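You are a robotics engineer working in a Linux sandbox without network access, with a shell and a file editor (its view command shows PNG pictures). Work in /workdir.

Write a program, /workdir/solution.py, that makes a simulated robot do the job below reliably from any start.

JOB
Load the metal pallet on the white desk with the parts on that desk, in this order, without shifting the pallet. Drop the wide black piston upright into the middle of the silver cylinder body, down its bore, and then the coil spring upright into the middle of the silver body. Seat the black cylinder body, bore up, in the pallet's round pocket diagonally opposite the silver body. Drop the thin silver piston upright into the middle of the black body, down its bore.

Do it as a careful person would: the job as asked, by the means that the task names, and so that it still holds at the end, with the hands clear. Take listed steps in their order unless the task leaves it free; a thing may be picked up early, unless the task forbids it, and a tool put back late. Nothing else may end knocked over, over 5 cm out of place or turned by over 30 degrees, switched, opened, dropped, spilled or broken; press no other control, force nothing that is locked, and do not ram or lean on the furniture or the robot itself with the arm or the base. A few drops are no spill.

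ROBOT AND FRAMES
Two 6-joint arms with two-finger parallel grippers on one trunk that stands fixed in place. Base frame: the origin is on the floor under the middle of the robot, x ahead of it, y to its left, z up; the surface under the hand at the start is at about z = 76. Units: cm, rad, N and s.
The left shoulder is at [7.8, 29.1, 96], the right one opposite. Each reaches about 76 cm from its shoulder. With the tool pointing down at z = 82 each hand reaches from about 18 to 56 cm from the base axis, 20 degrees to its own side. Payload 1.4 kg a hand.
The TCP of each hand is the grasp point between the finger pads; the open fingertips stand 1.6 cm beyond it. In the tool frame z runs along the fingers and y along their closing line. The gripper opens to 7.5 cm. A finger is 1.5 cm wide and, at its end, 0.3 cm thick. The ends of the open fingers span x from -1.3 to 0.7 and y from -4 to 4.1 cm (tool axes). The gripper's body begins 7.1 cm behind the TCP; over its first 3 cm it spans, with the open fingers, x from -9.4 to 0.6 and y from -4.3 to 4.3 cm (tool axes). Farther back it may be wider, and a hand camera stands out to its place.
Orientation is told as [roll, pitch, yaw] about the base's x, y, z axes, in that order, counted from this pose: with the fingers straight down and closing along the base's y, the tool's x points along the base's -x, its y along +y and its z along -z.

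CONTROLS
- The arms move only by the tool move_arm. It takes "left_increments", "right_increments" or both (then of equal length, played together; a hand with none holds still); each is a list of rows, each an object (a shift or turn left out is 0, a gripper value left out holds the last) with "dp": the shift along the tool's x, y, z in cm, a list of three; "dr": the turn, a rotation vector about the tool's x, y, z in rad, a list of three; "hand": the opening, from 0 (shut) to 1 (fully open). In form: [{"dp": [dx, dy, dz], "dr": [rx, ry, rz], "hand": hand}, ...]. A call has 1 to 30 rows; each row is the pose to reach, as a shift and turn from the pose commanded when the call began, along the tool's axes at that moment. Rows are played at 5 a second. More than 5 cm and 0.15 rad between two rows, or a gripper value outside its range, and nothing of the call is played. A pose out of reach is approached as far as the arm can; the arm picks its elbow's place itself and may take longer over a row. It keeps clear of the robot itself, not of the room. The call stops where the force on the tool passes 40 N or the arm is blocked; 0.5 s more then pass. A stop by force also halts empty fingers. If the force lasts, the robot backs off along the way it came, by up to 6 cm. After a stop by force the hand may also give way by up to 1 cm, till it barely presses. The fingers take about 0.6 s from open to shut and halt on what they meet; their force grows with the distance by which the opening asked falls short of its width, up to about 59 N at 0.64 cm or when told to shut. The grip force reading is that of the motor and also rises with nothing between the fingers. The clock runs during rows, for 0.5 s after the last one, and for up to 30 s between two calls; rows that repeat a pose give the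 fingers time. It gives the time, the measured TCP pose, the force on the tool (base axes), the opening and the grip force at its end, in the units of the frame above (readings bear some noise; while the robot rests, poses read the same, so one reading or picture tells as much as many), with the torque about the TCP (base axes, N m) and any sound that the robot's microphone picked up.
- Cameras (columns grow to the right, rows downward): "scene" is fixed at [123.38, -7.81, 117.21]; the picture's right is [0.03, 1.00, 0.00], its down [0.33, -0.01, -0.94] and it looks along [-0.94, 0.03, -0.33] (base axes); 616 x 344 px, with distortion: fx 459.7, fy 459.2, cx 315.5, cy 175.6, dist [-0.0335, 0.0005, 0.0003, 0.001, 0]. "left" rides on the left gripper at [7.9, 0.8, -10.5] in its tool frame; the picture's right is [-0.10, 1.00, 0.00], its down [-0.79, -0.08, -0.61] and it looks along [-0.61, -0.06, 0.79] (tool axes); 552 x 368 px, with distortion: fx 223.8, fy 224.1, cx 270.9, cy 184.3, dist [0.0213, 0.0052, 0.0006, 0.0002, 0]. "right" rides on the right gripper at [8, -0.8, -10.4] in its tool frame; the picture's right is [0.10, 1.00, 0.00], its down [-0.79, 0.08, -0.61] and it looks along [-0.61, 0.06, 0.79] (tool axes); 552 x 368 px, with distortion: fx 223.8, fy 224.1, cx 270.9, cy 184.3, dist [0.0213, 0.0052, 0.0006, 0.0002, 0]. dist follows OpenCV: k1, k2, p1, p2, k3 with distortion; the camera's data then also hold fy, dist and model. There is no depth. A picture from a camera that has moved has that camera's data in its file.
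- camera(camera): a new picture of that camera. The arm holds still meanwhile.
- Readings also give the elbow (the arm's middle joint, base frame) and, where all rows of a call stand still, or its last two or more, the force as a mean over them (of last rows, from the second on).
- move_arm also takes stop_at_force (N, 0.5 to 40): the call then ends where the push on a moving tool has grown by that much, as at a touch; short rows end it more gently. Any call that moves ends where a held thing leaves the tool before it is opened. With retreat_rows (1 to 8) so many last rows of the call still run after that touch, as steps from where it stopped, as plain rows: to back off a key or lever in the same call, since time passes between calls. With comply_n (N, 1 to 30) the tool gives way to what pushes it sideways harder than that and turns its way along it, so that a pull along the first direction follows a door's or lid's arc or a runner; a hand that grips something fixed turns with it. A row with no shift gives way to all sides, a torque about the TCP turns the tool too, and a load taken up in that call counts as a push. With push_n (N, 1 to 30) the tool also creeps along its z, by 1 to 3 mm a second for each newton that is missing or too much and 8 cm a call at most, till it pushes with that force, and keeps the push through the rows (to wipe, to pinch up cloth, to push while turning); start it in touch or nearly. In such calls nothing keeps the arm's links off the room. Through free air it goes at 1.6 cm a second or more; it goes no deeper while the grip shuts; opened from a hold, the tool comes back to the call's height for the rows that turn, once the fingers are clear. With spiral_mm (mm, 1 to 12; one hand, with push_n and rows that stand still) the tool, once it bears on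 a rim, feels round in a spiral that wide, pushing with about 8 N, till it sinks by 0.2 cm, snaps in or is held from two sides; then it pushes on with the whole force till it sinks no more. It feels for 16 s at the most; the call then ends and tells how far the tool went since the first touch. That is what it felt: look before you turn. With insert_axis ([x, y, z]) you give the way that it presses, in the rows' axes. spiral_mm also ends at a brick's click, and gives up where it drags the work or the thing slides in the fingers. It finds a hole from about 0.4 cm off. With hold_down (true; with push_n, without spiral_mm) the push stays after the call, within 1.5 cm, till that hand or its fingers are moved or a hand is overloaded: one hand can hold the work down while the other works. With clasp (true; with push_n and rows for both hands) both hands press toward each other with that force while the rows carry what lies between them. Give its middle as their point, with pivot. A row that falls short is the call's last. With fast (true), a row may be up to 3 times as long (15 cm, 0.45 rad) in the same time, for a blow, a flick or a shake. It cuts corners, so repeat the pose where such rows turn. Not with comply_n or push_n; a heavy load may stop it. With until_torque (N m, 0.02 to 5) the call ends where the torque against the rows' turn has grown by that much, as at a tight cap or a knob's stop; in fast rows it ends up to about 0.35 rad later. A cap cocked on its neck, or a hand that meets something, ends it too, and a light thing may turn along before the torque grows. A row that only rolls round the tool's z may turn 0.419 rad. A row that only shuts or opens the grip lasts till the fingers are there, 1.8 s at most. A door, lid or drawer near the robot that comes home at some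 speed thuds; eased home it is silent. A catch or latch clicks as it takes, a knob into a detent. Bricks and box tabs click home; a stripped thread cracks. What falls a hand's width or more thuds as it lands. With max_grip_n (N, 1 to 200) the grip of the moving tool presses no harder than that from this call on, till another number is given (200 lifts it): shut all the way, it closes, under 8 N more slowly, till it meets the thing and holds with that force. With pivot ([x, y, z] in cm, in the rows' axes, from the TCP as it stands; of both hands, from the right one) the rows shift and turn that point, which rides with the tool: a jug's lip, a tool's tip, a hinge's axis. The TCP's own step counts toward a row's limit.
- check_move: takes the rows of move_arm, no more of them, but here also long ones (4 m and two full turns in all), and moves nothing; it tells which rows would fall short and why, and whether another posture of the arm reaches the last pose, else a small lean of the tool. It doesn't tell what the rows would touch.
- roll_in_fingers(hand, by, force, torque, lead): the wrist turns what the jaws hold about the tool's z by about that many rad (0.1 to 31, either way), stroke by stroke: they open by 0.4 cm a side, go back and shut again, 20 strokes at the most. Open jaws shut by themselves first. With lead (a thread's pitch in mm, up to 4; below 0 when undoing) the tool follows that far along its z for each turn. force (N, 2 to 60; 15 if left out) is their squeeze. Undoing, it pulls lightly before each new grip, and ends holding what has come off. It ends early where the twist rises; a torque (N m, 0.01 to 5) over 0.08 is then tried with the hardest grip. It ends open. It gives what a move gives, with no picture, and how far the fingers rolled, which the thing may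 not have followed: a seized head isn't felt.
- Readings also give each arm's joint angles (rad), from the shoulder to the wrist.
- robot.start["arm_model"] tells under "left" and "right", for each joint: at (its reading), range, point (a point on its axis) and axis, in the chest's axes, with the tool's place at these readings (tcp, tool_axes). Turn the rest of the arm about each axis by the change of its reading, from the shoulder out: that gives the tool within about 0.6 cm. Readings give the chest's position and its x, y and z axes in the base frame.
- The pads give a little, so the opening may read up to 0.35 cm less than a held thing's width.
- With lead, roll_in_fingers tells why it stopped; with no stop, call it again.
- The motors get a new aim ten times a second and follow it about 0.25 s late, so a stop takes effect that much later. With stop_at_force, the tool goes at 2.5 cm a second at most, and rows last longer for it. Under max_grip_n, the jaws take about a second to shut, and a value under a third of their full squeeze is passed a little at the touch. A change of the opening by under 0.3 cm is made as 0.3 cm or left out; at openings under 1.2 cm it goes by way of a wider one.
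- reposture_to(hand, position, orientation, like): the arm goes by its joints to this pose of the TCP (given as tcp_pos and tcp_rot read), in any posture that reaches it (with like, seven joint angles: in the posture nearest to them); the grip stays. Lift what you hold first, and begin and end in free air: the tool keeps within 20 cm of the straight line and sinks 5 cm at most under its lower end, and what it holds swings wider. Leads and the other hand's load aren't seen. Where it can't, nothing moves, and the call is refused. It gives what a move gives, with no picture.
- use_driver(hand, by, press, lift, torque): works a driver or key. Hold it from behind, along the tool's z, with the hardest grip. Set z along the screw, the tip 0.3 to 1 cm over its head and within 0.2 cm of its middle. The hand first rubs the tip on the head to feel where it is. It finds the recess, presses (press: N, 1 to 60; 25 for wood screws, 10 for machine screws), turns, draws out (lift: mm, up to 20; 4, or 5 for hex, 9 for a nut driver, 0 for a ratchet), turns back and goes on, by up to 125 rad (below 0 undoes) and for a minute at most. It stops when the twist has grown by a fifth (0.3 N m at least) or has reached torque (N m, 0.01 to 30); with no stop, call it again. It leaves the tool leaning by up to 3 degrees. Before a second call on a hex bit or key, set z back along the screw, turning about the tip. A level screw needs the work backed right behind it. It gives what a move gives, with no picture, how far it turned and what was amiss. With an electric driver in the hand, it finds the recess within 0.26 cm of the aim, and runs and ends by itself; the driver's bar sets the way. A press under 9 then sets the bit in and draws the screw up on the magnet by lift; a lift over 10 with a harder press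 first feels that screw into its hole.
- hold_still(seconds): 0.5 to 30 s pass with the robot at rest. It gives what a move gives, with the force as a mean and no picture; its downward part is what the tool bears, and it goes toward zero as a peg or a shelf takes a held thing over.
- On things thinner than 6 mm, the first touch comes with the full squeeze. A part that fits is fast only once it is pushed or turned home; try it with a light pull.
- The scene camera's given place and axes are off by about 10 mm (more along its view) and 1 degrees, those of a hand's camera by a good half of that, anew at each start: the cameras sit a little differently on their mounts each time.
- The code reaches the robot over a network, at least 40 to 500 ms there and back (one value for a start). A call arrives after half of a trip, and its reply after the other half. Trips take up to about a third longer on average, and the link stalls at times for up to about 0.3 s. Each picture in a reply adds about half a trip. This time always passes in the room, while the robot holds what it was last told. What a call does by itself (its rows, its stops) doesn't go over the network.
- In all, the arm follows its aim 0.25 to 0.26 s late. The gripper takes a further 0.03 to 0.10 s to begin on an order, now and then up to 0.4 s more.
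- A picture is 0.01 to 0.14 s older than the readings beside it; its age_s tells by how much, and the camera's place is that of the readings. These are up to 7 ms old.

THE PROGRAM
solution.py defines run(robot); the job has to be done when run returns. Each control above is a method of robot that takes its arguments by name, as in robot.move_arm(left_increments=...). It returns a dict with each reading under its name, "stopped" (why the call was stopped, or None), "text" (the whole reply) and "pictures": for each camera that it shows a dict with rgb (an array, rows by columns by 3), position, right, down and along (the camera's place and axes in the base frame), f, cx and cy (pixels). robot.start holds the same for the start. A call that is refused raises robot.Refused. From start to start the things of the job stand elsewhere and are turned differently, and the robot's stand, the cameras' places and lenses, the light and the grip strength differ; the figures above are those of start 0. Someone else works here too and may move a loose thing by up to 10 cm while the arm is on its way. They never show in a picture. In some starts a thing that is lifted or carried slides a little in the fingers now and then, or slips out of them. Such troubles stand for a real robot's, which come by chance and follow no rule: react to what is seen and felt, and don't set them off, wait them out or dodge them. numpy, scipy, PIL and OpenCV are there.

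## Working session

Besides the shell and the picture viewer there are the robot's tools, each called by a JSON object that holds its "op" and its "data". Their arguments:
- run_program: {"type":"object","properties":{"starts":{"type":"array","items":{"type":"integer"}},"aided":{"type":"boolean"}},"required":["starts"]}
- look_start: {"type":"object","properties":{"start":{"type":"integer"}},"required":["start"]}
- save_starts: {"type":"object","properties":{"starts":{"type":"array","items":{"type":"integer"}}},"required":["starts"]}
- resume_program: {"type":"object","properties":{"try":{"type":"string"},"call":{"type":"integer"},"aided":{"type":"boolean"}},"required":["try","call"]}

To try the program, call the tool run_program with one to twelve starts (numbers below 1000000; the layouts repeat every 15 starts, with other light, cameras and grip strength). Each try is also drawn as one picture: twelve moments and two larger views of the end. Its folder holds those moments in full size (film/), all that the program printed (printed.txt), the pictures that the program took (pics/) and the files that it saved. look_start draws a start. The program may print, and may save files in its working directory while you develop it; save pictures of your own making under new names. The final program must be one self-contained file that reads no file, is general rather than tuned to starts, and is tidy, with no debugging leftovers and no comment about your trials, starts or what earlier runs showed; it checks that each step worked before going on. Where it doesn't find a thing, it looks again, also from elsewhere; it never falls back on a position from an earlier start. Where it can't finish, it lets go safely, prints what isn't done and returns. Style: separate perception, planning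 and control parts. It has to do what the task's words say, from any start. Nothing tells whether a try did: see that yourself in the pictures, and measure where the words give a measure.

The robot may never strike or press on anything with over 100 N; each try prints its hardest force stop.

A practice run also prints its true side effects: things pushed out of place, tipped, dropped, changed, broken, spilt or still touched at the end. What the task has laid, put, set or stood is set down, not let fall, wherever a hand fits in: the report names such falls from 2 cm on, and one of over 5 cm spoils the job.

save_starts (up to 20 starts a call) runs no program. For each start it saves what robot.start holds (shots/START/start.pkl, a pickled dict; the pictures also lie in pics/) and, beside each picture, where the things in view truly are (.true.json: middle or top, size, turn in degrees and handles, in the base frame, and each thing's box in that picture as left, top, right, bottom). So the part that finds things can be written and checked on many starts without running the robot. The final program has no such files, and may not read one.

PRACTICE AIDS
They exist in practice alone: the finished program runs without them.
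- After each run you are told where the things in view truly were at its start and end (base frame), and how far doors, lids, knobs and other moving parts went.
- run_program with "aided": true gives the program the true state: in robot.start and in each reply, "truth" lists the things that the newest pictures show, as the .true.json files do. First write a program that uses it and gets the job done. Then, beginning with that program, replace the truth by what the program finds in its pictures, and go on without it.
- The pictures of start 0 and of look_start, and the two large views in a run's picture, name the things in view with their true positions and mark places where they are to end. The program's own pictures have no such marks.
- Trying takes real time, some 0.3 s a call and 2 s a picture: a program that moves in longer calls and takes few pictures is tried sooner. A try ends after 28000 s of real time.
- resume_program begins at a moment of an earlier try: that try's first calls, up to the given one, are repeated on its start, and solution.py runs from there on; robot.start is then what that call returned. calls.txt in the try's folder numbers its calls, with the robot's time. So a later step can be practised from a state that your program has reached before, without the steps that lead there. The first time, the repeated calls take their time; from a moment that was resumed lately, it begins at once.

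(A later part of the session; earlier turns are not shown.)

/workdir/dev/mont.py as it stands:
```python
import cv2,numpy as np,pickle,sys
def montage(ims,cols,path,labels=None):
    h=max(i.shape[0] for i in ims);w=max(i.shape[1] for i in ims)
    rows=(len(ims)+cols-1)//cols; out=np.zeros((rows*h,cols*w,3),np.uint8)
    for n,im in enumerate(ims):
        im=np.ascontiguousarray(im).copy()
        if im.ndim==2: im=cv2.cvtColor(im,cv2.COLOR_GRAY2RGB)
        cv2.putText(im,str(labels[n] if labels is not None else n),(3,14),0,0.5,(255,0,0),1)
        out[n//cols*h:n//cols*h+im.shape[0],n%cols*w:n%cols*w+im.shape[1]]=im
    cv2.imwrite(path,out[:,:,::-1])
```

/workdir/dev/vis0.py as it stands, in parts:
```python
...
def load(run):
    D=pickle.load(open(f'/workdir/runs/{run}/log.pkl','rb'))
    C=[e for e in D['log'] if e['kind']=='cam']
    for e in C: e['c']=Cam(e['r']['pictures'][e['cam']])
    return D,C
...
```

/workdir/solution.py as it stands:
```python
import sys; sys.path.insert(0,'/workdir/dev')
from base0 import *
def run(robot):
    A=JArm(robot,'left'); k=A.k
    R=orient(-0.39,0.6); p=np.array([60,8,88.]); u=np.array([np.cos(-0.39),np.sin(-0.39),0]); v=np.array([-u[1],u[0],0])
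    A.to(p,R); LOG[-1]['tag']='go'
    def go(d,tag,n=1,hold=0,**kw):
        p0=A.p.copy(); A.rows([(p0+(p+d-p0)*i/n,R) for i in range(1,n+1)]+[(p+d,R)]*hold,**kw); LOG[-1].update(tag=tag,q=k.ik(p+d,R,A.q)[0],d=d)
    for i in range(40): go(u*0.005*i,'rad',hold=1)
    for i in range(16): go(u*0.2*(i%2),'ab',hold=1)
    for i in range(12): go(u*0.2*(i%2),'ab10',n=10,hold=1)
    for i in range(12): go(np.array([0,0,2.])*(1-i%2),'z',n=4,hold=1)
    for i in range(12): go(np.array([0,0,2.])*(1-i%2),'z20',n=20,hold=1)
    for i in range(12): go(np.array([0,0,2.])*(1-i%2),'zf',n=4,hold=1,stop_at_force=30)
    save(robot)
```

```bash
cd /workdir/dev; cat kin0.py base0.py an1.py vis0.py
```

```text
import numpy as np, pickle, json
from scipy.spatial.transform import Rotation as Rot
R0=np.diag([-1.,1,-1])
class Kin:
    def __init__(s,start,side):
        m=start['arm_model'][side]; k=[0,1,3,4,5,6]
        s.q0=np.array(m['at'])[k]; s.rng=np.array(m['range'])[k]
        c=np.array(start['chest position'])
        s.p=np.array(m['point'])[k]+c; a=np.array(m['axis'])[k]; s.a=a/np.linalg.norm(a,axis=1)[:,None]
        s.tcp=np.array(m['tcp'])+c; s.R=Rot.from_matrix(np.array(m['tool_axes']).T).as_matrix()
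    def fk(s,q,jac=False):
        R=np.eye(3);t=np.zeros(3);P=[];A=[]
        for i in range(6):
            P.append(R@s.p[i]+t);A.append(R@s.a[i])
            Ri=Rot.from_rotvec(s.a[i]*(q[i]-s.q0[i])).as_matrix()
            t=t+R@(s.p[i]-Ri@s.p[i]);R=R@Ri
        p=R@s.tcp+t
        if jac:
            P=np.array(P);A=np.array(A)
            return p,R@s.R,np.vstack([np.cross(A,p-P).T,A.T]),P
        return p,R@s.R
    def ik(s,p,R,q=None):
        q=(s.q0 if q is None else q).copy()
        for it in range(100):
            pp,RR,J,_=s.fk(q,True)
            e=np.r_[p-pp,20*Rot.from_matrix(R@RR.T).as_rotvec()]
            if np.abs(e).max()<1e-4: return q,True
            J=J*np.array([1,1,1,20,20,20])[:,None]
            d=np.linalg.solve(J.T@J+0.05*np.eye(6),J.T@e)
            q=np.clip(q+d*min(1,0.3/np.abs(d).max()),s.rng[:,0],s.rng[:,1]); q[2]=max(q[2],0.26)
        return q,False
def orient(yaw,pitch):
    return Rot.from_euler('z',yaw).as_matrix()@Rot.from_euler('y',-pitch).as_matrix()@R0
def truth(i):
    d={}
    for c in ['scene','left','right']:
        for t in json.load(open(f'/workdir/shots/{i}/pics/000_{c}.true.json'))['things']: d[t['name']]=t
    return d
import numpy as np, pickle, os, time
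from scipy.spatial.transform import Rotation as Rot
R0=np.diag([-1.,1,-1])
def orient(yaw,pitch):
    return Rot.from_euler('z',yaw).as_matrix()@Rot.from_euler('y',-pitch).as_matrix()@R0
def rpy(r): return Rot.from_euler('xyz',r).as_matrix()@R0
LOG=[]
class Arm:
    def __init__(s,robot,side):
        s.r=robot;s.side=side;st=robot.start
        s.p=np.array(st[side+'_tcp_pos']);s.R=rpy(st[side+'_tcp_rot']);s.last=st
    def rows(s,poses,hand=None,**kw):
        rows=[]
        for p,R in poses:
            row=dict(dp=(s.R.T@(p-s.p)).tolist(),dr=Rot.from_matrix(s.R.T@R).as_rotvec().tolist())
            if hand is not None: row['hand']=hand
            rows.append(row)
        r=s.r.move_arm(**{s.side+'_increments':rows},**kw)
        s.p,s.R=poses[-1]; s.last=r
        LOG.append(dict(kind='move',side=s.side,p=s.p,R=s.R,r=r))
        if r['stopped']: print('STOP',r['stopped'])
        return r
    def go(s,p,R=None,hand=None,step=3.,hold=0,**kw):
        p=np.array(p,float);R=s.R if R is None else R
        rv=Rot.from_matrix(s.R.T@R).as_rotvec()
        n=int(max(1,np.ceil(np.linalg.norm(p-s.p)/step),np.ceil(np.linalg.norm(rv)/0.12)))
        return s.rows([(s.p+(p-s.p)*k/n,s.R@Rot.from_rotvec(rv*k/n).as_matrix()) for k in range(1,n+1)]+[(p,R)]*hold,hand,**kw)
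    def pos(s): return np.array(s.last[s.side+'_tcp_pos'])
    def rot(s): return rpy(s.last[s.side+'_tcp_rot'])
    def show(s,tag=''):
        print(tag,'t',s.last['t'],'cmd',s.p.round(2),'err',(s.pos()-s.p).round(2),Rot.from_matrix(s.rot()@s.R.T).as_rotvec().round(3),'q',s.last[s.side+'_joint angles'],'F',s.last[s.side+'_contact_force'],'w',s.last[s.side+'_gripper_width'],s.last[s.side+'_grasp_force'])
def cam(robot,c,tag=''):
    r=robot.camera(camera=c); LOG.append(dict(kind='cam',cam=c,tag=tag,r=r)); return r
def save(robot):
    pickle.dump(dict(start=robot.start,log=LOG),open('log.pkl','wb'))
def thing(robot,n):
    return [t for t in robot.start['truth'] if t['name']==n][0]
from kin0 import Kin
class JArm(Arm):
    def __init__(s,robot,side):
        Arm.__init__(s,robot,side); s.k=Kin(robot.start,side); s.q,_=s.k.ik(s.p,s.R); s.home=s.q.copy()
    def jgo(s,q,hand=None,hold=1,speed=1.,**kw):
        p1,R1=s.k.fk(q)
        n=1
        while True:
            P=[s.k.fk(s.q+(q-s.q)*i/n) for i in range(n+1)]
            if all(np.linalg.norm(a[0]-b[0])<4*speed and Rot.from_matrix(a[1].T@b[1]).magnitude()<0.13*speed for a,b in zip(P,P[1:])): break
            n+=1
        P=P[1:]+[P[-1]]*hold
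        for i in range(0,len(P),30):
            r=s.rows(P[i:i+30],hand,**kw)
            for kx in r:
                if 'reach' in kx: print(kx,r[kx])
        s.q=q; LOG[-1]['q']=q
        return r
    def ok(s,p,R):
        q,ok=s.k.ik(np.array(p,float),R,s.q)
        if ok and (q>s.k.rng[:,0]+0.03).all() and (q<s.k.rng[:,1]-0.03).all() and q[2]>0.4: return q
    def to(s,p,R,**kw):
        q=s.ok(p,R)
        if q is None: print('unreachable',p); return None
        return s.jgo(q,**kw)
    def az(s,p): return np.arctan2(p[1]-s.k.p[0][1],p[0]-s.k.p[0][0])
    def snap(s,tag='',c=None):
        r=cam(s.r,c or s.side,tag); LOG[-1]['state']=s.last; LOG[-1]['side']=s.side; return r
from kin0 import *
from base0 import rpy
import sys
np.set_printoptions(linewidth=200,suppress=True)
def qest(k,r,side):
    q=np.array(r[side+'_joint angles'])[[0,1,3,4,5,6]]
    p,R,J,_=k.fk(q,True)
    e=np.r_[np.array(r[side+'_tcp_pos'])-p,Rot.from_matrix(rpy(r[side+'_tcp_rot'])@R.T).as_rotvec()]
    W=np.array([100]*3+[2000]*3)
    A=np.vstack([J*W[:,None],np.eye(6)*1500]);b=np.r_[e*W,np.zeros(6)]
    return q+np.linalg.lstsq(A,b,rcond=None)[0]
if __name__=='__main__':
  for run in sys.argv[1:]:
    D=pickle.load(open(f'../runs/{run}/log.pkl','rb'))
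    for side in ['left']:
        k=Kin(D['start'],side); q0=None
        for e in D['log']:
            if e['side']!=side: continue
            r=e['r']; q=qest(k,r,side)
            if q0 is None: q0=e['q']
            print(e['tag'][:4].ljust(4),((e['q']-q0)*1000).round(0),((q-e['q'])*1000).round(1),(np.array(r[side+'_tcp_pos'])-k.fk(e['q'])[0]).round(2),r[side+'_contact_force'])
import numpy as np, cv2, pickle
from scipy.spatial.transform import Rotation as Rot
from mont import montage
np.set_printoptions(linewidth=200,suppress=True,precision=3)
class Cam:
    def __init__(s,pic):
        s.rgb=pic['rgb']; s.R=Rot.from_matrix(np.array([pic['right'],pic['down'],pic['along']]).T).as_matrix(); s.p=np.array(pic['position'],float)
        s.K=np.array([[pic['f'],0,pic['cx']],[0,pic['fy'],pic['cy']],[0,0,1.]]); s.d=np.array(pic['dist'],float)
    def proj(s,P,R=None,p=None):
        R=s.R if R is None else R; p=s.p if p is None else p
        c=(np.asarray(P,float)-p)@R; z=np.maximum(c[...,2],1e-3); x=c[...,0]/z;y=c[...,1]/z; r=x*x+y*y
        k1,k2,p1,p2,k3=s.d; g=1+r*(k1+r*(k2+r*k3))
        return np.stack([s.K[0,0]*(x*g+2*p1*x*y+p2*(r+2*x*x))+s.K[0,2],s.K[1,1]*(y*g+p1*(r+2*y*y)+2*p2*x*y)+s.K[1,2]],-1)
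def load(run):
    D=pickle.load(open(f'/workdir/runs/{run}/log.pkl','rb'))
    C=[e for e in D['log'] if e['kind']=='cam']
    for e in C: e['c']=Cam(e['r']['pictures'][e['cam']])
    return D,C
def palframe(D):
    T={t['name']:t for t in D['start']['truth']}
    c=(np.array(T['workpiece pallet']['centre'])+(np.array(T['wide-bore cylinder body']['centre'])+T['pallet 04 front right pocket']['top'])/2)/2; c[2]=76
    return c,Rot.from_euler('z',135,degrees=True).as_matrix()
```

```bash
cd /workdir/dev; cat fit0.py f3.py mont.py
```

```text
from vis0 import *
from scipy.ndimage import map_coordinates
from scipy.spatial import ConvexHull
P0=dict(zt=3.8,a=5.5,b=8.2,ch=1.0,zb=2.6,a2=5.5,b2=8.2,ch2=1.0,A=6.1,B=8.8,CH=1.0,z2=2.4,z1=1.0,rp=2.05,lx0=4.0,lx1=5.25,ly=2.55,rh=0.25,
        ro=2.0,zo=5.9,ri=1.72,rt=1.3,rb=1.1,zi=5.7,rs=2.0)
def circle(c,r,n):
    t=(np.arange(n)+.5)*2*np.pi/n; u=np.c_[np.cos(t),np.sin(t),0*t]
    return np.array(c)+r*u,np.c_[-u[:,1],u[:,0],u[:,2]]
def octa(a,b,ch,z): return np.array([[a,-b+ch,z],[a,b-ch,z],[a-ch,b,z],[-a+ch,b,z],[-a,b-ch,z],[-a,-b+ch,z],[-a+ch,-b,z],[a-ch,-b,z]])
def poly(V,ns):
    P=[];T=[]
    for i,n in enumerate(ns):
        a,b=V[i],V[(i+1)%len(V)]; t=(np.arange(n)+1)/(n+1); P.append(a+t[:,None]*(b-a)); T.append(np.tile((b-a)/np.linalg.norm(b-a),(n,1)))
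    return np.vstack(P),np.vstack(T)
def sides(c,r,z0,z1,eye,n):
    d=eye[:2]-c[:2]; L=np.linalg.norm(d); a=np.arctan2(d[1],d[0]); h=np.arccos(min(1,r/L)); P=[];T=[]
    for s in (1,-1):
        z=z0+(z1-z0)*(np.arange(n)+1)/(n+1); P.append(np.c_[np.full(n,c[0]+r*np.cos(a+s*h)),np.full(n,c[1]+r*np.sin(a+s*h)),z]); T.append(np.tile([0,0,s*1.],(n,1)))
    return np.vstack(P),np.vstack(T)
NS=[24,2,16,2]*2
S=np.array([-3.3,5.75,0])
def model(p,eye):
    F={}
    F['top']=poly(octa(p['a'],p['b'],p['ch'],p['zt']),NS)
    F['bot']=poly(octa(p['a2'],p['b2'],p['ch2'],p['zb']),NS)
    F['btop']=poly(octa(p['A'],p['B'],p['CH'],p['z2']),NS)
    F['bbot']=poly(octa(p['A'],p['B'],p['CH'],p['z1']),NS)
    for i,(x,y) in enumerate([(3.3,5.75),(3.3,-5.75),(-3.3,-5.75)]): F['pk%d'%i]=circle([x,y,p['zt']],p['rp'],36)
    z=p['zt']; F['label']=poly(np.array([[p['lx1'],-p['ly'],z],[p['lx1'],p['ly'],z],[p['lx0'],p['ly'],z],[p['lx0'],-p['ly'],z]]),[12,3,12,3])
    F['hole']=circle([0,0,z],p['rh'],10)
    F['ro']=circle(S+[0,0,p['zo']],p['ro'],36);F['ri']=circle(S+[0,0,p['zo']],p['ri'],36)
    F['rt']=circle(S+[0,0,p['zi']],p['rt'],30);F['rb']=circle(S+[0,0,p['zi']],p['rb'],30)
    F['rs']=sides(S,p['rs'],p['zt'],p['zo'],eye,6)
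    return np.vstack([f[0] for f in F.values()]),np.vstack([f[1] for f in F.values()]),np.concatenate([[k]*len(f[0]) for k,f in F.items()])
def hidden(P,eye,V):
    E=ConvexHull(V).equations; num=-(E[:,:3]@eye+E[:,3]+0.03); den=(P-eye)@E[:,:3].T
    with np.errstate(all='ignore'): t=num/den
    t0=np.where(den<0,t,0).max(1); t1=np.where(den>0,t,1).min(1)
    return (t0<t1)&~((den==0)&(num<0)).any(1)&(t0<1)
def visible(p,P,N,eye):
    plate=np.vstack([octa(p['a'],p['b'],p['ch'],z) for z in(p['zt'],p['zb'])]); base=np.vstack([octa(p['A'],p['B'],p['CH'],z) for z in(p['z1'],p['z2'])])
    body=np.vstack([circle(S+[0,0,z],2.0,24)[0] for z in (3.4,5.9)])
    return ~hidden(P,eye,plate)&~hidden(P,eye,base)&(~hidden(P,eye,body)|np.isin(N,['ro','ri','rt','rb','rs']))
def gripmask(C,side):
    ims=[cv2.cvtColor(e['c'].rgb,cv2.COLOR_RGB2GRAY) for e in C if e['cam']==side and e['tag']!='open' and e['tag']!='finger']
    m=(cv2.GaussianBlur(np.percentile(ims,85,axis=0),(0,0),1)<105).astype('u1'); m[:140]=0
    return cv2.dilate(m,np.ones((7,7)))>0
def measure(g,uv,n,rng):
    s=np.arange(-rng-1,rng+1.01,0.25); t=np.c_[-n[:,1],n[:,0]]
    pr=0
    for o in (-1,0,1):
        xy=(uv+o*t)[:,None]+s[None,:,None]*n[:,None]; pr=pr+map_coordinates(g,[xy[...,1],xy[...,0]],order=1,mode='nearest')/3
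    d=pr[:,4:]-pr[:,:-4]; s=s[2:-2]; a=np.abs(d)
    pk=(a[:,1:-1]>=a[:,:-2])&(a[:,1:-1]>a[:,2:]); sc=np.where(pk,np.sqrt(a[:,1:-1])*np.exp(-0.5*(s[1:-1]/rng*1.5)**2),0)
    k=sc.argmax(1)+1; i=np.arange(len(k)); y0,y1,y2=a[i,k-1],a[i,k],a[i,k+1]
    off=s[k]+0.25*0.5*(y0-y2)/np.minimum(y0-2*y1+y2,-1e-9)
    return off,np.where(sc.max(1)>0,d[i,k],0)
class View:
    def __init__(s,e,D,mask):
        s.e=e; c=e['c']; s.c=c; c0,Rp=palframe(D); s.c0,s.Rp=c0,Rp; s.R=Rp.T@c.R; s.p=Rp.T@(c.p-c0); s.R0=s.R.copy();s.p0=s.p.copy()
        s.g=cv2.GaussianBlur(c.rgb.astype('f4').mean(2),(0,0),0.6); s.mask=mask
    def pts(s,p):
        P,T,N=model(p,s.p); uv=s.c.proj(P,s.R,s.p); t=s.c.proj(P+0.01*T,s.R,s.p)-uv; t/=np.linalg.norm(t,axis=1)[:,None]
        H,W=s.g.shape; v=visible(p,P,N,s.p)&(uv[:,0]>4)&(uv[:,0]<W-5)&(uv[:,1]>4)&(uv[:,1]<H-5)
        v[v]&=~s.mask[uv[v,1].astype(int),uv[v,0].astype(int)]
        return P,N,uv,np.c_[-t[:,1],t[:,0]],v
    def coarse(s,p):
        gx=cv2.Sobel(cv2.GaussianBlur(s.g,(0,0),1),cv2.CV_32F,1,0)/8; gy=cv2.Sobel(cv2.GaussianBlur(s.g,(0,0),1),cv2.CV_32F,0,1)/8
        m=np.sqrt(gx*gx+gy*gy)+4; gx/=m;gy/=m; best=(-1,); R=s.R.copy();p0=s.p.copy()
        for roll in np.arange(-0.08,0.081,0.02):
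          for dz in (-1,0,1):
            s.R=R@Rot.from_rotvec([0,0,roll]).as_matrix(); s.p=p0+[0,0,dz]; P,N,uv,n,v=s.pts(p); uv=uv[v];n=n[v]
            o=np.stack(np.meshgrid(np.arange(-24,25,1.5),np.arange(-24,25,1.5)),-1).reshape(-1,2)
            xy=(uv[None]+o[:,None]).astype('f4')
            sc=((cv2.remap(gx,xy[...,0],xy[...,1],1)*n[:,0]+cv2.remap(gy,xy[...,0],xy[...,1],1)*n[:,1])**2).mean(1)
            if sc.max()>best[0]: best=(sc.max(),s.R,s.p,P[v],uv+o[sc.argmax()])
        _,s.R,s.p,P,uv=best
        for it in range(3):
            J=s.jac(P)[:,:,:3].reshape(-1,3); x=np.linalg.lstsq(J,(uv-s.c.proj(P,s.R,s.p)).ravel(),rcond=None)[0]; s.step(np.r_[x,0,0,0])
    def jac(s,P):
        b=s.c.proj(P,s.R,s.p); return np.stack([(s.c.proj(P,Rot.from_rotvec(d[:3]).as_matrix()@s.R,s.p+d[3:])-b)/1e-5 for d in np.eye(6)*1e-5],-1)
    def step(s,x): s.R=Rot.from_rotvec(x[:3]).as_matrix()@s.R; s.p=s.p+x[3:]
    def lin(s,p,rng,free=()):
        P,N,uv,n,v=s.pts(p); off,mag=measure(s.g,uv[v],n[v],rng); J=np.einsum('ij,ijk->ik',n[v],s.jac(P[v]))
        w=np.minimum(np.abs(mag)/15,1)**2*(np.abs(mag)>3)
        Jd=np.array([((s.c.proj(model({**p,k:p[k]+1e-4},s.p)[0][v],s.R,s.p)-uv[v])*n[v]).sum(1)/1e-4 for k in free]).T
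        s.dbg=(uv[v],n[v],off,mag,N[v]); return J,off,w,Jd
    def refine(s,p,rs=(5,4,3,2,2)):
        for rng in rs:
            J,off,w,_=s.lin(p,rng); x=np.zeros(6)
            for it in range(6):
                ww=w/(1+((off-J@x)/(0.2*rng))**2); x=np.linalg.solve((J.T*ww)@J+np.diag([10]*3+[.1]*3),J.T@(ww*off))
            s.step(x)
        s.rms=np.sqrt((ww*(off-J@x)**2).sum()/ww.sum()); s.inl=ww.sum()/len(ww)
    def draw(s,p,f=3):
        P,N,uv,n,v=s.pts(p); x0,y0=np.maximum(uv[v].min(0)-10,0).astype(int); x1,y1=(uv[v].max(0)+10).astype(int)
        im=cv2.resize(s.c.rgb[y0:y1,x0:x1],None,fx=f,fy=f,interpolation=cv2.INTER_CUBIC)
        for a in uv[v]: cv2.circle(im,tuple(int(round(16*((k-o+.5)*f-.5))) for k,o in zip(a,(x0,y0))),16,(255,0,0),-1,cv2.LINE_AA,4)
        return im[::-1,::-1]
def joint(V,p,free,its=6,rng=2):
    for it in range(its):
        H=np.eye(len(free))*30;g=np.zeros(len(free))
        for v in V:
            J,off,w,Jd=v.lin(p,rng,free); w=w/(1+(off/(0.25*rng))**2); A=(J.T*w)@J+np.diag([10]*3+[.1]*3); B=(J.T*w)@Jd; K=np.linalg.solve(A,B)
            H+=(Jd.T*w)@Jd-B.T@K; g+=Jd.T@(w*off)-K.T@(J.T@(w*off))
        d=np.linalg.solve(H,g)*1.5
        for k,x in zip(free,d): p[k]+=x
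        for v in V: v.refine(p,(rng,))
    print({k:round(float(x),3) for k,x in p.items()}, np.mean([v.rms for v in V]), np.mean([v.inl for v in V]))
from vis0 import *
from kin0 import Kin
from an1 import qest
from base0 import rpy
from scipy.optimize import least_squares
X=pickle.load(open('poses.pkl','rb'))
for run in ('006_start13','006_start5'):
    D,C=load(run)
    for side in ('left','right'):
        k=Kin(D['start'],side); E=[x for x in X if x['run']==run and x['side']==side]
        for e in E:
            e['q']=qest(k,e['state'],side); Rt=rpy(e['state'][side+'_tcp_rot']); pt=np.array(e['state'][side+'_tcp_pos'])
            e['mR']=Rt.T@e['R0']; e['mp']=Rt.T@(e['p0']-pt)
        mv=[m for m in D['log'] if m['kind']=='move' and m['side']==side]
        for e in E:
            i=[j for j,m in enumerate(mv) if m['r']['t']==e['state']['t']][0]
            e['dq']=e['q']-qest(k,mv[i-1]['r'],side)
        E=[e for e in E if e['inl']>0.42]; print(len(E))
        mR=Rot.from_matrix([e['mR'] for e in E]).mean().as_matrix(); mp=np.mean([e['mp'] for e in E],0)
        print(run,side,'mount',mp,np.std([e['mp'] for e in E],0))
        def torque(q):
            p,R,J,P=k.fk(q,True); A=J[3:].T; t=np.zeros(6)
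            for m,c,n in ((1.2,(P[1]+P[2])/2,2),(1.0,(P[2]+P[3])/2,3),(0.4,P[3],3),(0.4,P[5],5),(0.6,p-R@[4.3,0,11],6)):
                for j in range(n): t[j]+=A[j]@np.cross((c-P[j])/100,[0,0,-9.81*m])
            return t
        for e in E: e['tau']=torque(e['q'])
        def res(x,mode):
            r=[]
            for e in E:
                q=e['q']+x[:6]
                if mode>=1: q=q+x[12:18]*e['tau']
                if mode>=2: q=q+x[18:24]*np.clip(e['dq']/0.006,-1,1)
                p,R=k.fk(q); Rc=R@Rot.from_rotvec(x[6:9]).as_matrix()@mR; pc=p+R@(mp+x[9:12])
                if mode>=3: pc=pc+x[24:27]
                dr=Rot.from_matrix(e['R']@Rc.T).as_rotvec(); lever=Rc[:,2]*15
                r.append(np.r_[(e['p']-pc+np.cross(dr,lever))/0.05,dr/0.003])
            return np.r_[np.ravel(r),x[:6]/0.04,x[6:9]/0.012,x[9:12]/0.6,x[12:18]/0.02,x[18:24]/0.01,x[24:27]/0.2]
        for mode in (2,):
            s=least_squares(res,np.zeros(27),args=(mode,),loss='soft_l1'); x=s.x; r=s.fun[:len(E)*6].reshape(-1,6)*[.5,.5,.5,3,3,3]
            print(mode,'rms mm/mrad',np.sqrt((r**2).mean(0)).round(2),'dq',(x[:6]*1000).round(0),'mount',(x[6:9]*1000).round(0),(x[9:12]*10).round(1),'c',(x[12:18]*1000).round(1),'b',(x[18:24]*1000).round(1),x[24:])
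        if 1:
            for e,a in zip(E,r): print(a.round(1),e['dq'].round(2),e['tau'].round(2),round(e['inl'],2))
import cv2,numpy as np,pickle,sys
def montage(ims,cols,path,labels=None):
    h=max(i.shape[0] for i in ims);w=max(i.shape[1] for i in ims)
    rows=(len(ims)+cols-1)//cols; out=np.zeros((rows*h,cols*w,3),np.uint8)
    for n,im in enumerate(ims):
        im=np.ascontiguousarray(im).copy()
        if im.ndim==2: im=cv2.cvtColor(im,cv2.COLOR_GRAY2RGB)
        cv2.putText(im,str(labels[n] if labels is not None else n),(3,14),0,0.5,(255,0,0),1)
        out[n//cols*h:n//cols*h+im.shape[0],n%cols*w:n%cols*w+im.shape[1]]=im
    cv2.imwrite(path,out[:,:,::-1])
```

View /workdir/start0/pics/000_scene.png

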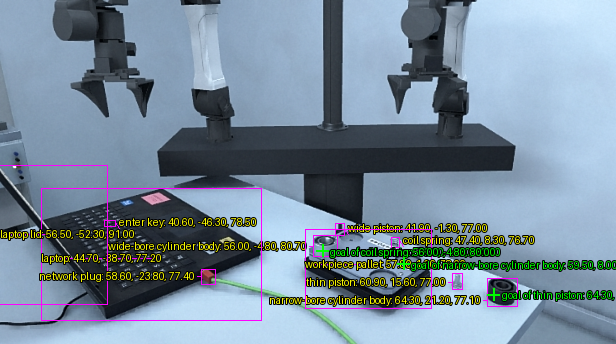

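```bash
cd /workdir/dev; cat ../shots/0/pics/000_scene.true.json | head -c 3500; python -c "
from vis0 import *
D,C=load('006_start13')
for i,e in enumerate(C): print(i,e['cam'],e['tag'],end='; ')
print(D['start']['arm_model']['left'])
print(D['start'].keys())
"; cat ../runs/006_start13/printed.txt | head -30; ls ../runs/006_start13
```

```text
{"time_s": 0.0, "things": [{"name": "wide piston", "centre": [41.9, -1.3, 77.0], "size": [2.0, 2.0, 2.1], "yaw": -115.0, "tilt": 0, "foot_top_z": [76.0, 78.1], "box": [335, 223, 344, 235]}, {"name": "wide-bore cylinder body", "centre": [56.0, -4.8, 80.7], "size": [4.0, 4.0, 2.5], "yaw": 135.0, "tilt": 0, "foot_top_z": [79.4, 81.9], "box": [313, 235, 337, 256]}, {"name": "coil spring", "centre": [47.4, 8.3, 76.7], "size": [1.5, 1.5, 1.4], "yaw": 86.0, "tilt": 0, "foot_top_z": [76.0, 77.4], "box": [391, 237, 399, 247]}, {"name": "narrow-bore cylinder body", "centre": [64.3, 21.2, 77.1], "size": [4.0, 4.0, 2.2], "yaw": 5.0, "tilt": 0, "foot_top_z": [76.0, 78.2], "box": [487, 278, 517, 306]}, {"name": "pallet 04 front right pocket", "top": [59.5, 8.0, 79.4], "size": [4.1, 4.1], "yaw": 135.0}, {"name": "thin piston", "centre": [60.9, 15.6, 77.0], "size": [1.6, 1.6, 2.1], "yaw": -168.0, "tilt": 0, "foot_top_z": [76.0, 78.1], "box": [452, 273, 462, 289]}, {"name": "enter key", "centre": [40.6, -46.3, 78.5], "handles": [[40.6, -46.3, 78.6]], "moves": "slides", "axis": [0.0, 0.0, -1.0], "now": -0.0, "shut_open": [0.0, 0.2], "box": [104, 220, 115, 226]}, {"name": "laptop", "centre": [44.7, -38.7, 77.2], "size": [39.0, 26.8, 2.4], "yaw": -139.0, "tilt": 0, "foot_top_z": [76.0, 78.4], "box": [41, 188, 261, 320]}, {"name": "laptop lid", "centre": [56.5, -52.3, 91.0], "handles": [[59.7, -56.1, 103.2]], "moves": "turns", "axis": [0.75, 0.66, 0.0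], "pivot": [53.2, -48.5, 78.9], "now": 112.0, "shut_open": [0.0, 130.0], "box": [-3, 165, 107, 304]}, {"name": "workpiece pallet", "centre": [57.8, 1.6, 78.0], "size": [12.2, 17.6, 4.1], "yaw": 135.0, "tilt": 0, "foot_top_z": [76.0, 80.1], "box": [305, 229, 431, 308]}, {"name": "network plug", "centre": [58.6, -23.8, 77.4], "size": [3.3, 1.2, 1.4], "yaw": -139.0, "tilt": 0, "foot_top_z": [76.7, 78.1], "box": [201, 269, 215, 284]}]}0 right open; 1 right open; 2 right open; 3 right open; 4 right pallet; 5 right pallet; 6 right pallet; 7 right pallet; 8 right pallet; 9 right pallet; 10 right pallet; 11 right pallet; 12 right pallet; 13 right pallet; 14 right pallet; 15 right pallet; 16 right pallet; 17 right pallet; 18 right pallet; 19 right pallet; 20 right wide piston; 21 right wide piston; 22 right wide piston; 23 right wide piston; 24 right coil spring; 25 right coil spring; 26 right coil spring; 27 right coil spring; 28 left open; 29 left open; 30 left open; 31 left open; 32 left pallet; 33 left pallet; 34 left pallet; 35 left pallet; 36 left pallet; 37 left pallet; 38 left pallet; 39 left pallet; 40 left pallet; 41 left pallet; 42 left pallet; 43 left pallet; 44 left pallet; 45 left pallet; 46 left pallet; 47 left pallet; 48 left thin piston; 49 left thin piston; 50 left thin piston; 51 left narrow-bore cylinder body; 52 left narrow-bore cylinder body; 53 right finger; 54 right finger; 55 scene finger; {'at': [0.7367, 0.24051, 0.0, 1.40883, 1.48964, 1.57708, 0.73496], 'range': [[-2.58309, 3.01942], [-1.53589, 2.05949], [0.0, 0.0], [0.03491, 3.05433], [-1.53589, 1.53589], [0.03491, 3.10669], [-2.05949, 2.05949]], 'point': [[6.0, 30.0, -4.09], [7.48, 28.65, 0.0], [7.48, 28.65, 0.0], [12.14, 24.43, 25.64], [30.57, 7.7, 29.7], [33.52, 5.04, 22.31], [30.61, 7.7, 18.77]],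 'axis': [[0.0, 0.0, -1.0], [0.6719, 0.7406, 0.0], [0.0, 0.0, 0.0], [0.6719, 0.7406, 0.0], [0.6719, 0.7406, 0.0], [0.7406, -0.6719, 0.0026], [-0.0061, -0.0029, 1.0]], 'slides': [False, False, False, False, False, False, False], 'tcp': [26.29, 7.75, 5.64], 'tool_axes': [[-1.0, 0.0018, -0.0061], [0.0018, 1.0, 0.0029], [0.0061, 0.0029, -1.0]]}
dict_keys(['stopped', 'text', 't', 'left_tcp_pos', 'left_tcp_rot', 'left_contact_force', 'left_ft_torque', 'left_gripper_width', 'left_grasp_force', 'left_joint angles', 'left_elbow', 'right_tcp_pos', 'right_tcp_rot', 'right_contact_force', 'right_ft_torque', 'right_gripper_width', 'right_grasp_force', 'right_joint angles', 'right_elbow', 'chest position', 'chest axes', 'truth', 'pictures', 'arm_model'])
calls.txt
film
film.png
log.pkl
pics
printed.txt
solution.py
```

```bash
cd /workdir/dev; python -c "
from vis0 import *
D,C=load('006_start13')
ids=[3,4,10,18,20,21,22,23,25,26,49,51]
montage([C[i]['c'].rgb[::-1,::-1] for i in ids],3,'../view/a.png',ids)
"; cat ../runs/006_start13/solution.py
```

```text
import sys; sys.path.insert(0,'/workdir/dev')
from base0 import *
def run(robot):
    L=JArm(robot,'left'); Rr=JArm(robot,'right')
    P=np.array(thing(robot,'workpiece pallet')['centre'])
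    rng=np.random.default_rng(1)
    L.jgo(np.array([-0.1,0.2,1.5,1.3,1.57,0]))
    for A,O in ((Rr,L),(L,Rr)):
        for h in (0.,0.25,0.5,1.):
            A.jgo(A.q,hand=h,hold=4); A.snap('open')
        n=0
        while n<16:
            pitch=rng.uniform(-0.1,0.8); yaw=A.az(P)+rng.uniform(-0.9,0.9)
            R=orient(yaw,pitch)
            p=P+np.r_[rng.uniform(-7,7,2),0]; p[2]=rng.uniform(85,93)
            p[:2]-=np.array([np.cos(yaw),np.sin(yaw)])*(p[2]-80)*np.tan(min(pitch+0.4,1.0))*0.6
            q=A.ok(p,R)
            if q is None: continue
            A.jgo(q); A.snap('pallet'); n+=1
        A.to(A.p+[0,0,4],A.R)
        for name in (('wide piston','coil spring') if A is Rr else ('thin piston','narrow-bore cylinder body')):
            c=np.array(thing(robot,name)['centre'])
            for pitch in (0.0,0.2,0.45,0.7):
                yaw=A.az(c); R=orient(yaw,pitch)
                if A.ok(c+[0,0,10],R) is None: continue
                A.to(c+[0,0,10],R); A.to(c+[0,0,4.5],R); A.snap(name); A.to(c+[0,0,10],R)
        A.jgo(np.array([-0.1,0.2,1.5,1.3,1.57,0]))
    # the left gripper seen by the right camera
    L.to([42,2,90],orient(0,0.0))
    Rr.to([42,-9,92],orient(np.pi/2,0.7),hand=1.0); Rr.snap('finger')
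    L.jgo(L.q,hand=0.,hold=4); Rr.snap('finger'); Rr.snap('finger','scene')
    save(robot)
```

View /workdir/view/a.png

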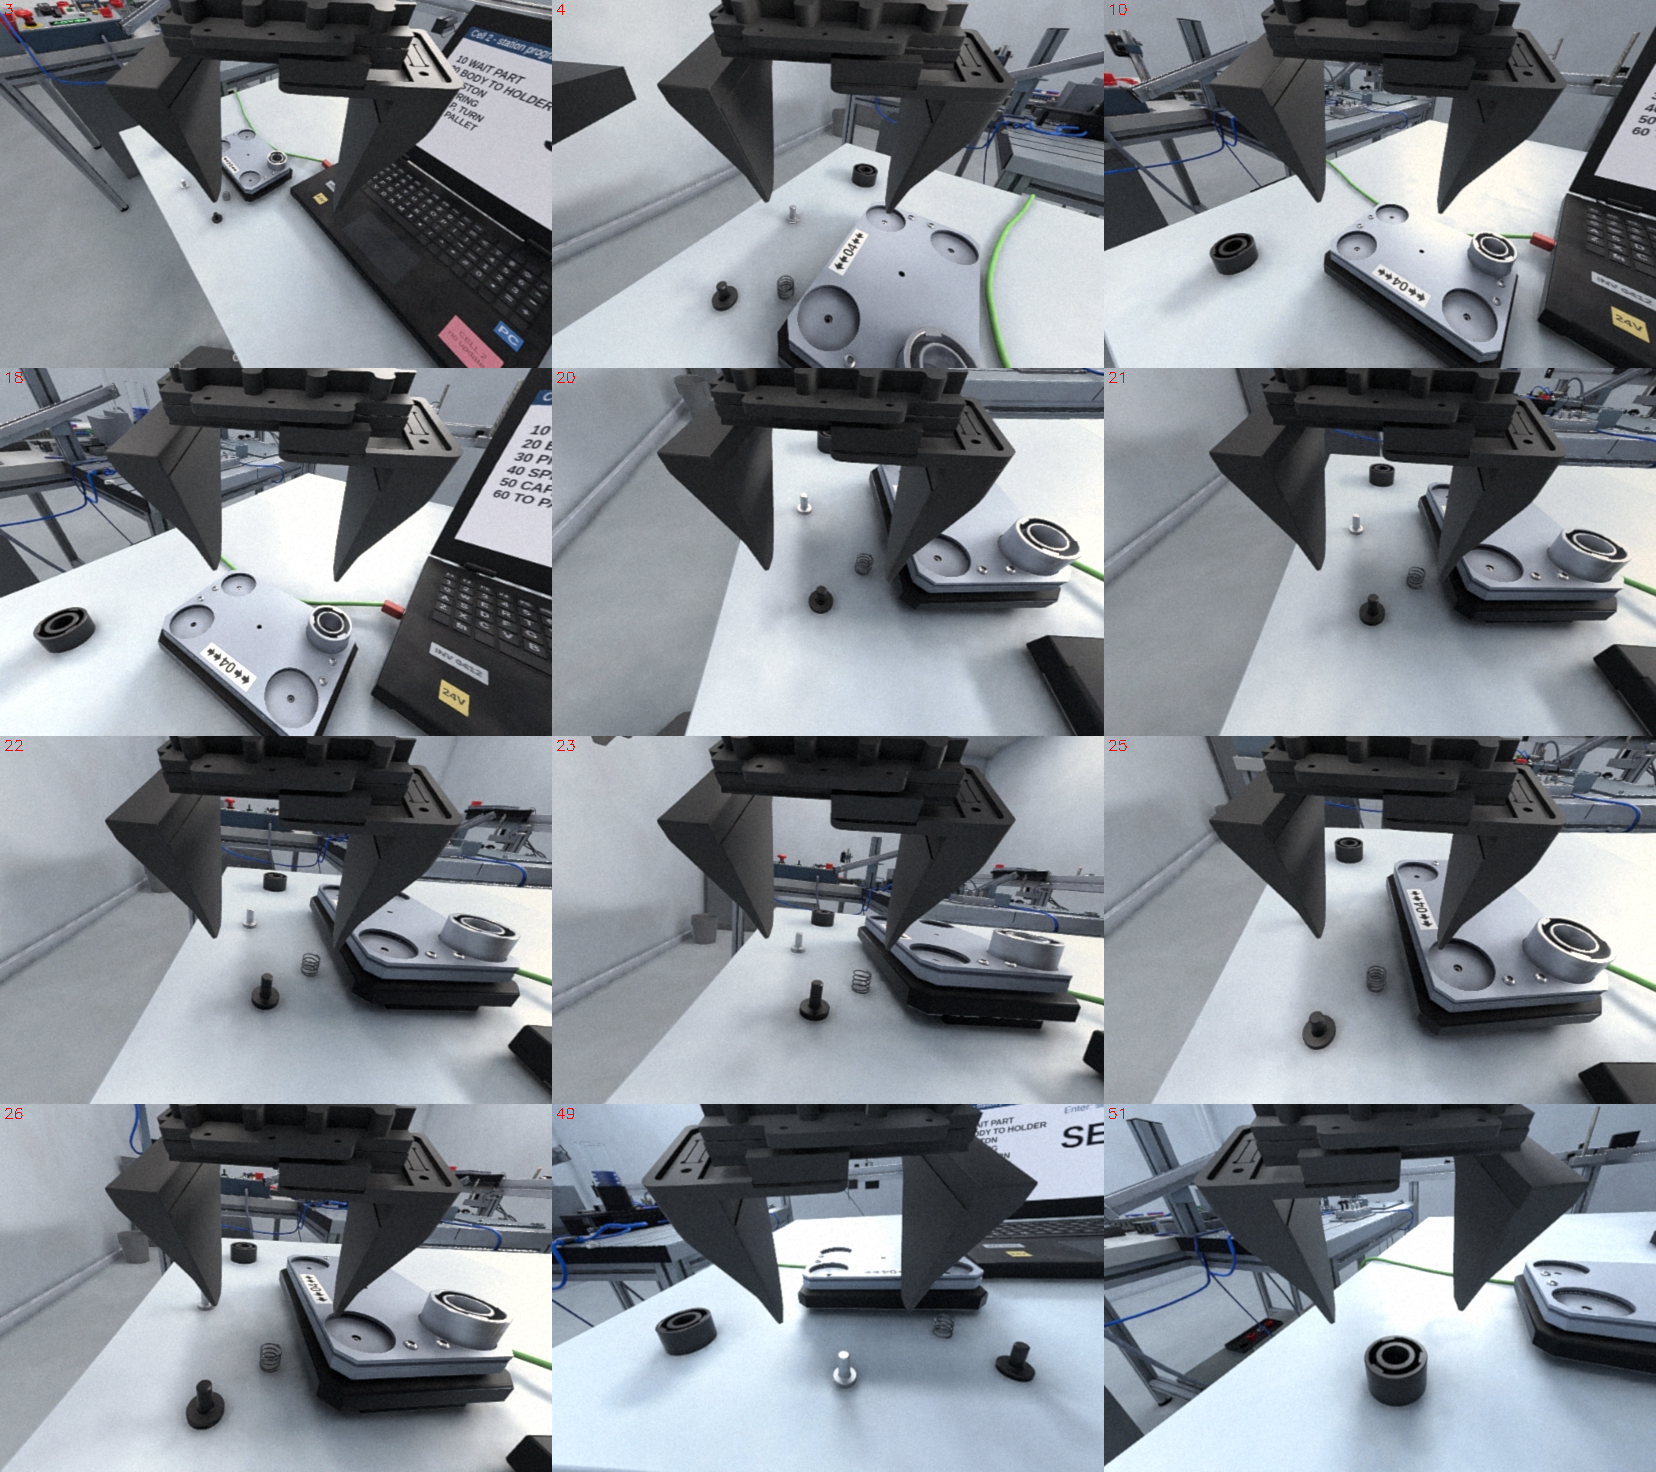

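```bash
cd /workdir/dev; cat > z1.py <<'E'
from vis0 import *
ims=[]
def crop(C,i,x,y,r=30,f=6):
    im=C[i]['c'].rgb[::-1,::-1]; return cv2.resize(im[y-r:y+r,x-r:x+r],None,fx=f,fy=f,interpolation=cv2.INTER_CUBIC)
D,C=load('006_start13')
ims=[crop(C,26,270,253,18,10),crop(C,23,310,245,18,10),crop(C,25,272,242,18,10),crop(C,4,234,288,18,10),
crop(C,26,205,302),crop(C,23,262,265),crop(C,49,292,263,22,8),crop(C,20,252,136,18,10),
crop(C,51,292,265,45,4),crop(C,18,65,262,45,4),crop(C,25,465,210,60,3),crop(C,10,390,255,36,5)]
montage(ims,4,'../view/a.png')
E
python z1.py
```

```text
(no output)
```

View /workdir/view/a.png

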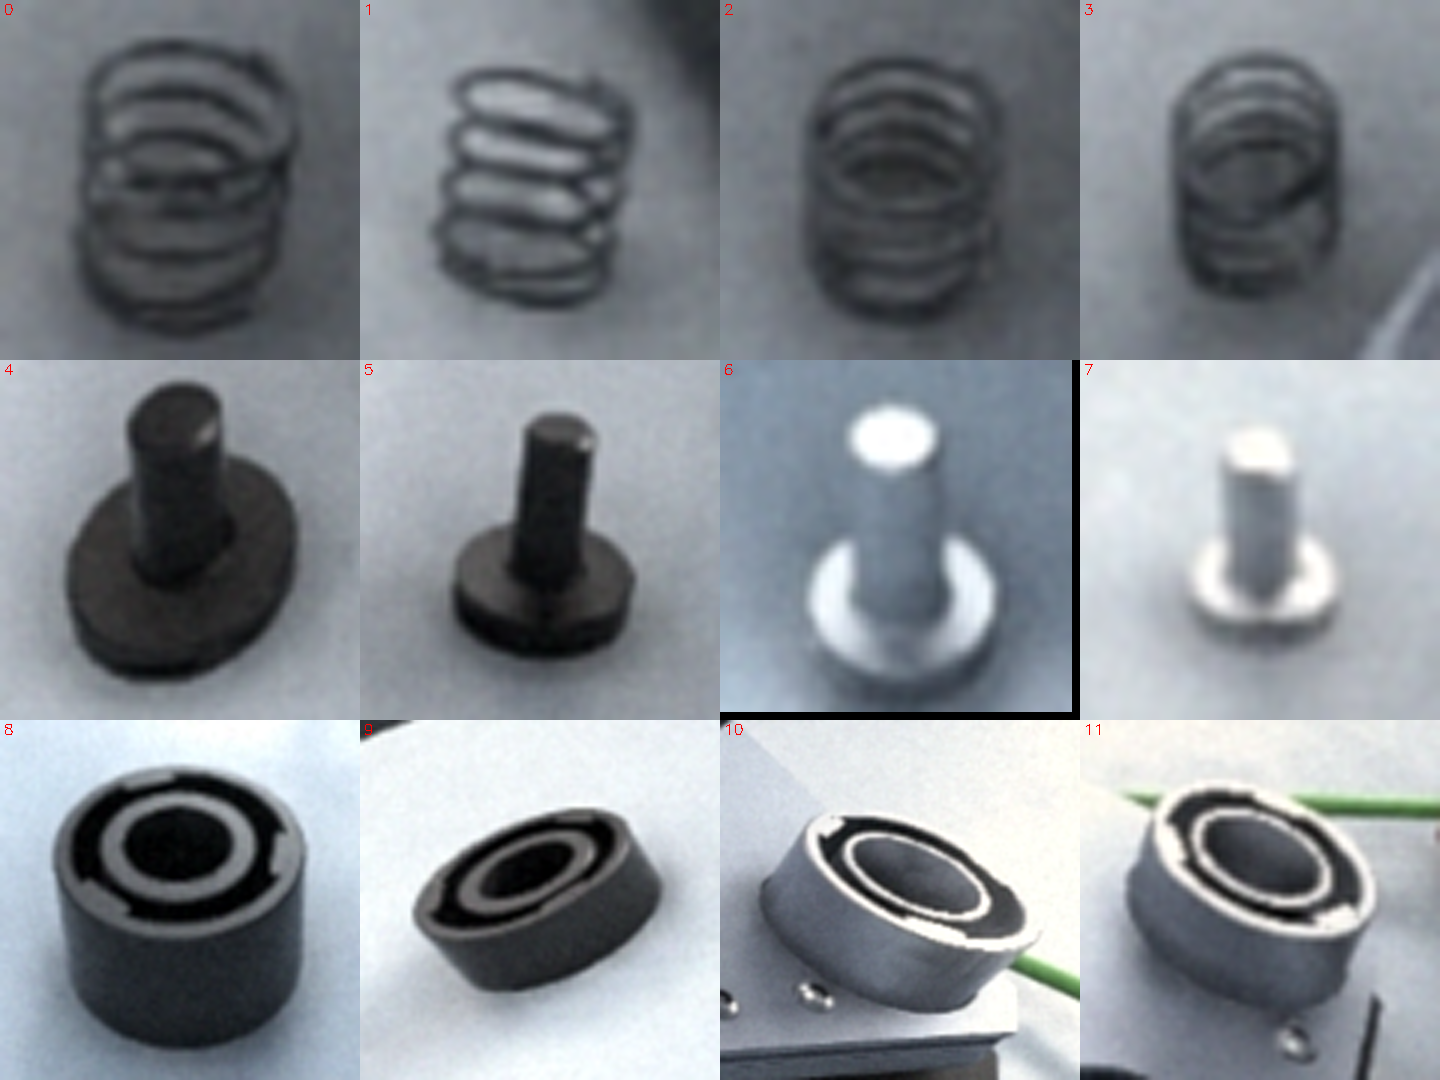

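```bash
cd /workdir/dev; cat > z1.py <<'E'
from vis0 import *
D,C=load('006_start13')
def cr(i,x0,x1,y0,y1,f,g=0.6):
    im=C[i]['c'].rgb[::-1,::-1][y0:y1,x0:x1]; im=(255*(im/255.)**g).astype('u1'); return cv2.resize(im,None,fx=f,fy=f,interpolation=cv2.INTER_CUBIC)
montage([cr(18,90,480,30,230,2),cr(0,90,480,30,230,2),cr(1,90,480,30,230,2),cr(2,90,480,30,230,2),cr(53,90,480,100,300,2),cr(54,90,480,100,300,2),cr(18,170,365,130,230,4),cr(51,180,375,140,240,4)],2,'../view/a.png')
E
python z1.py
```

```text
(no output)
```

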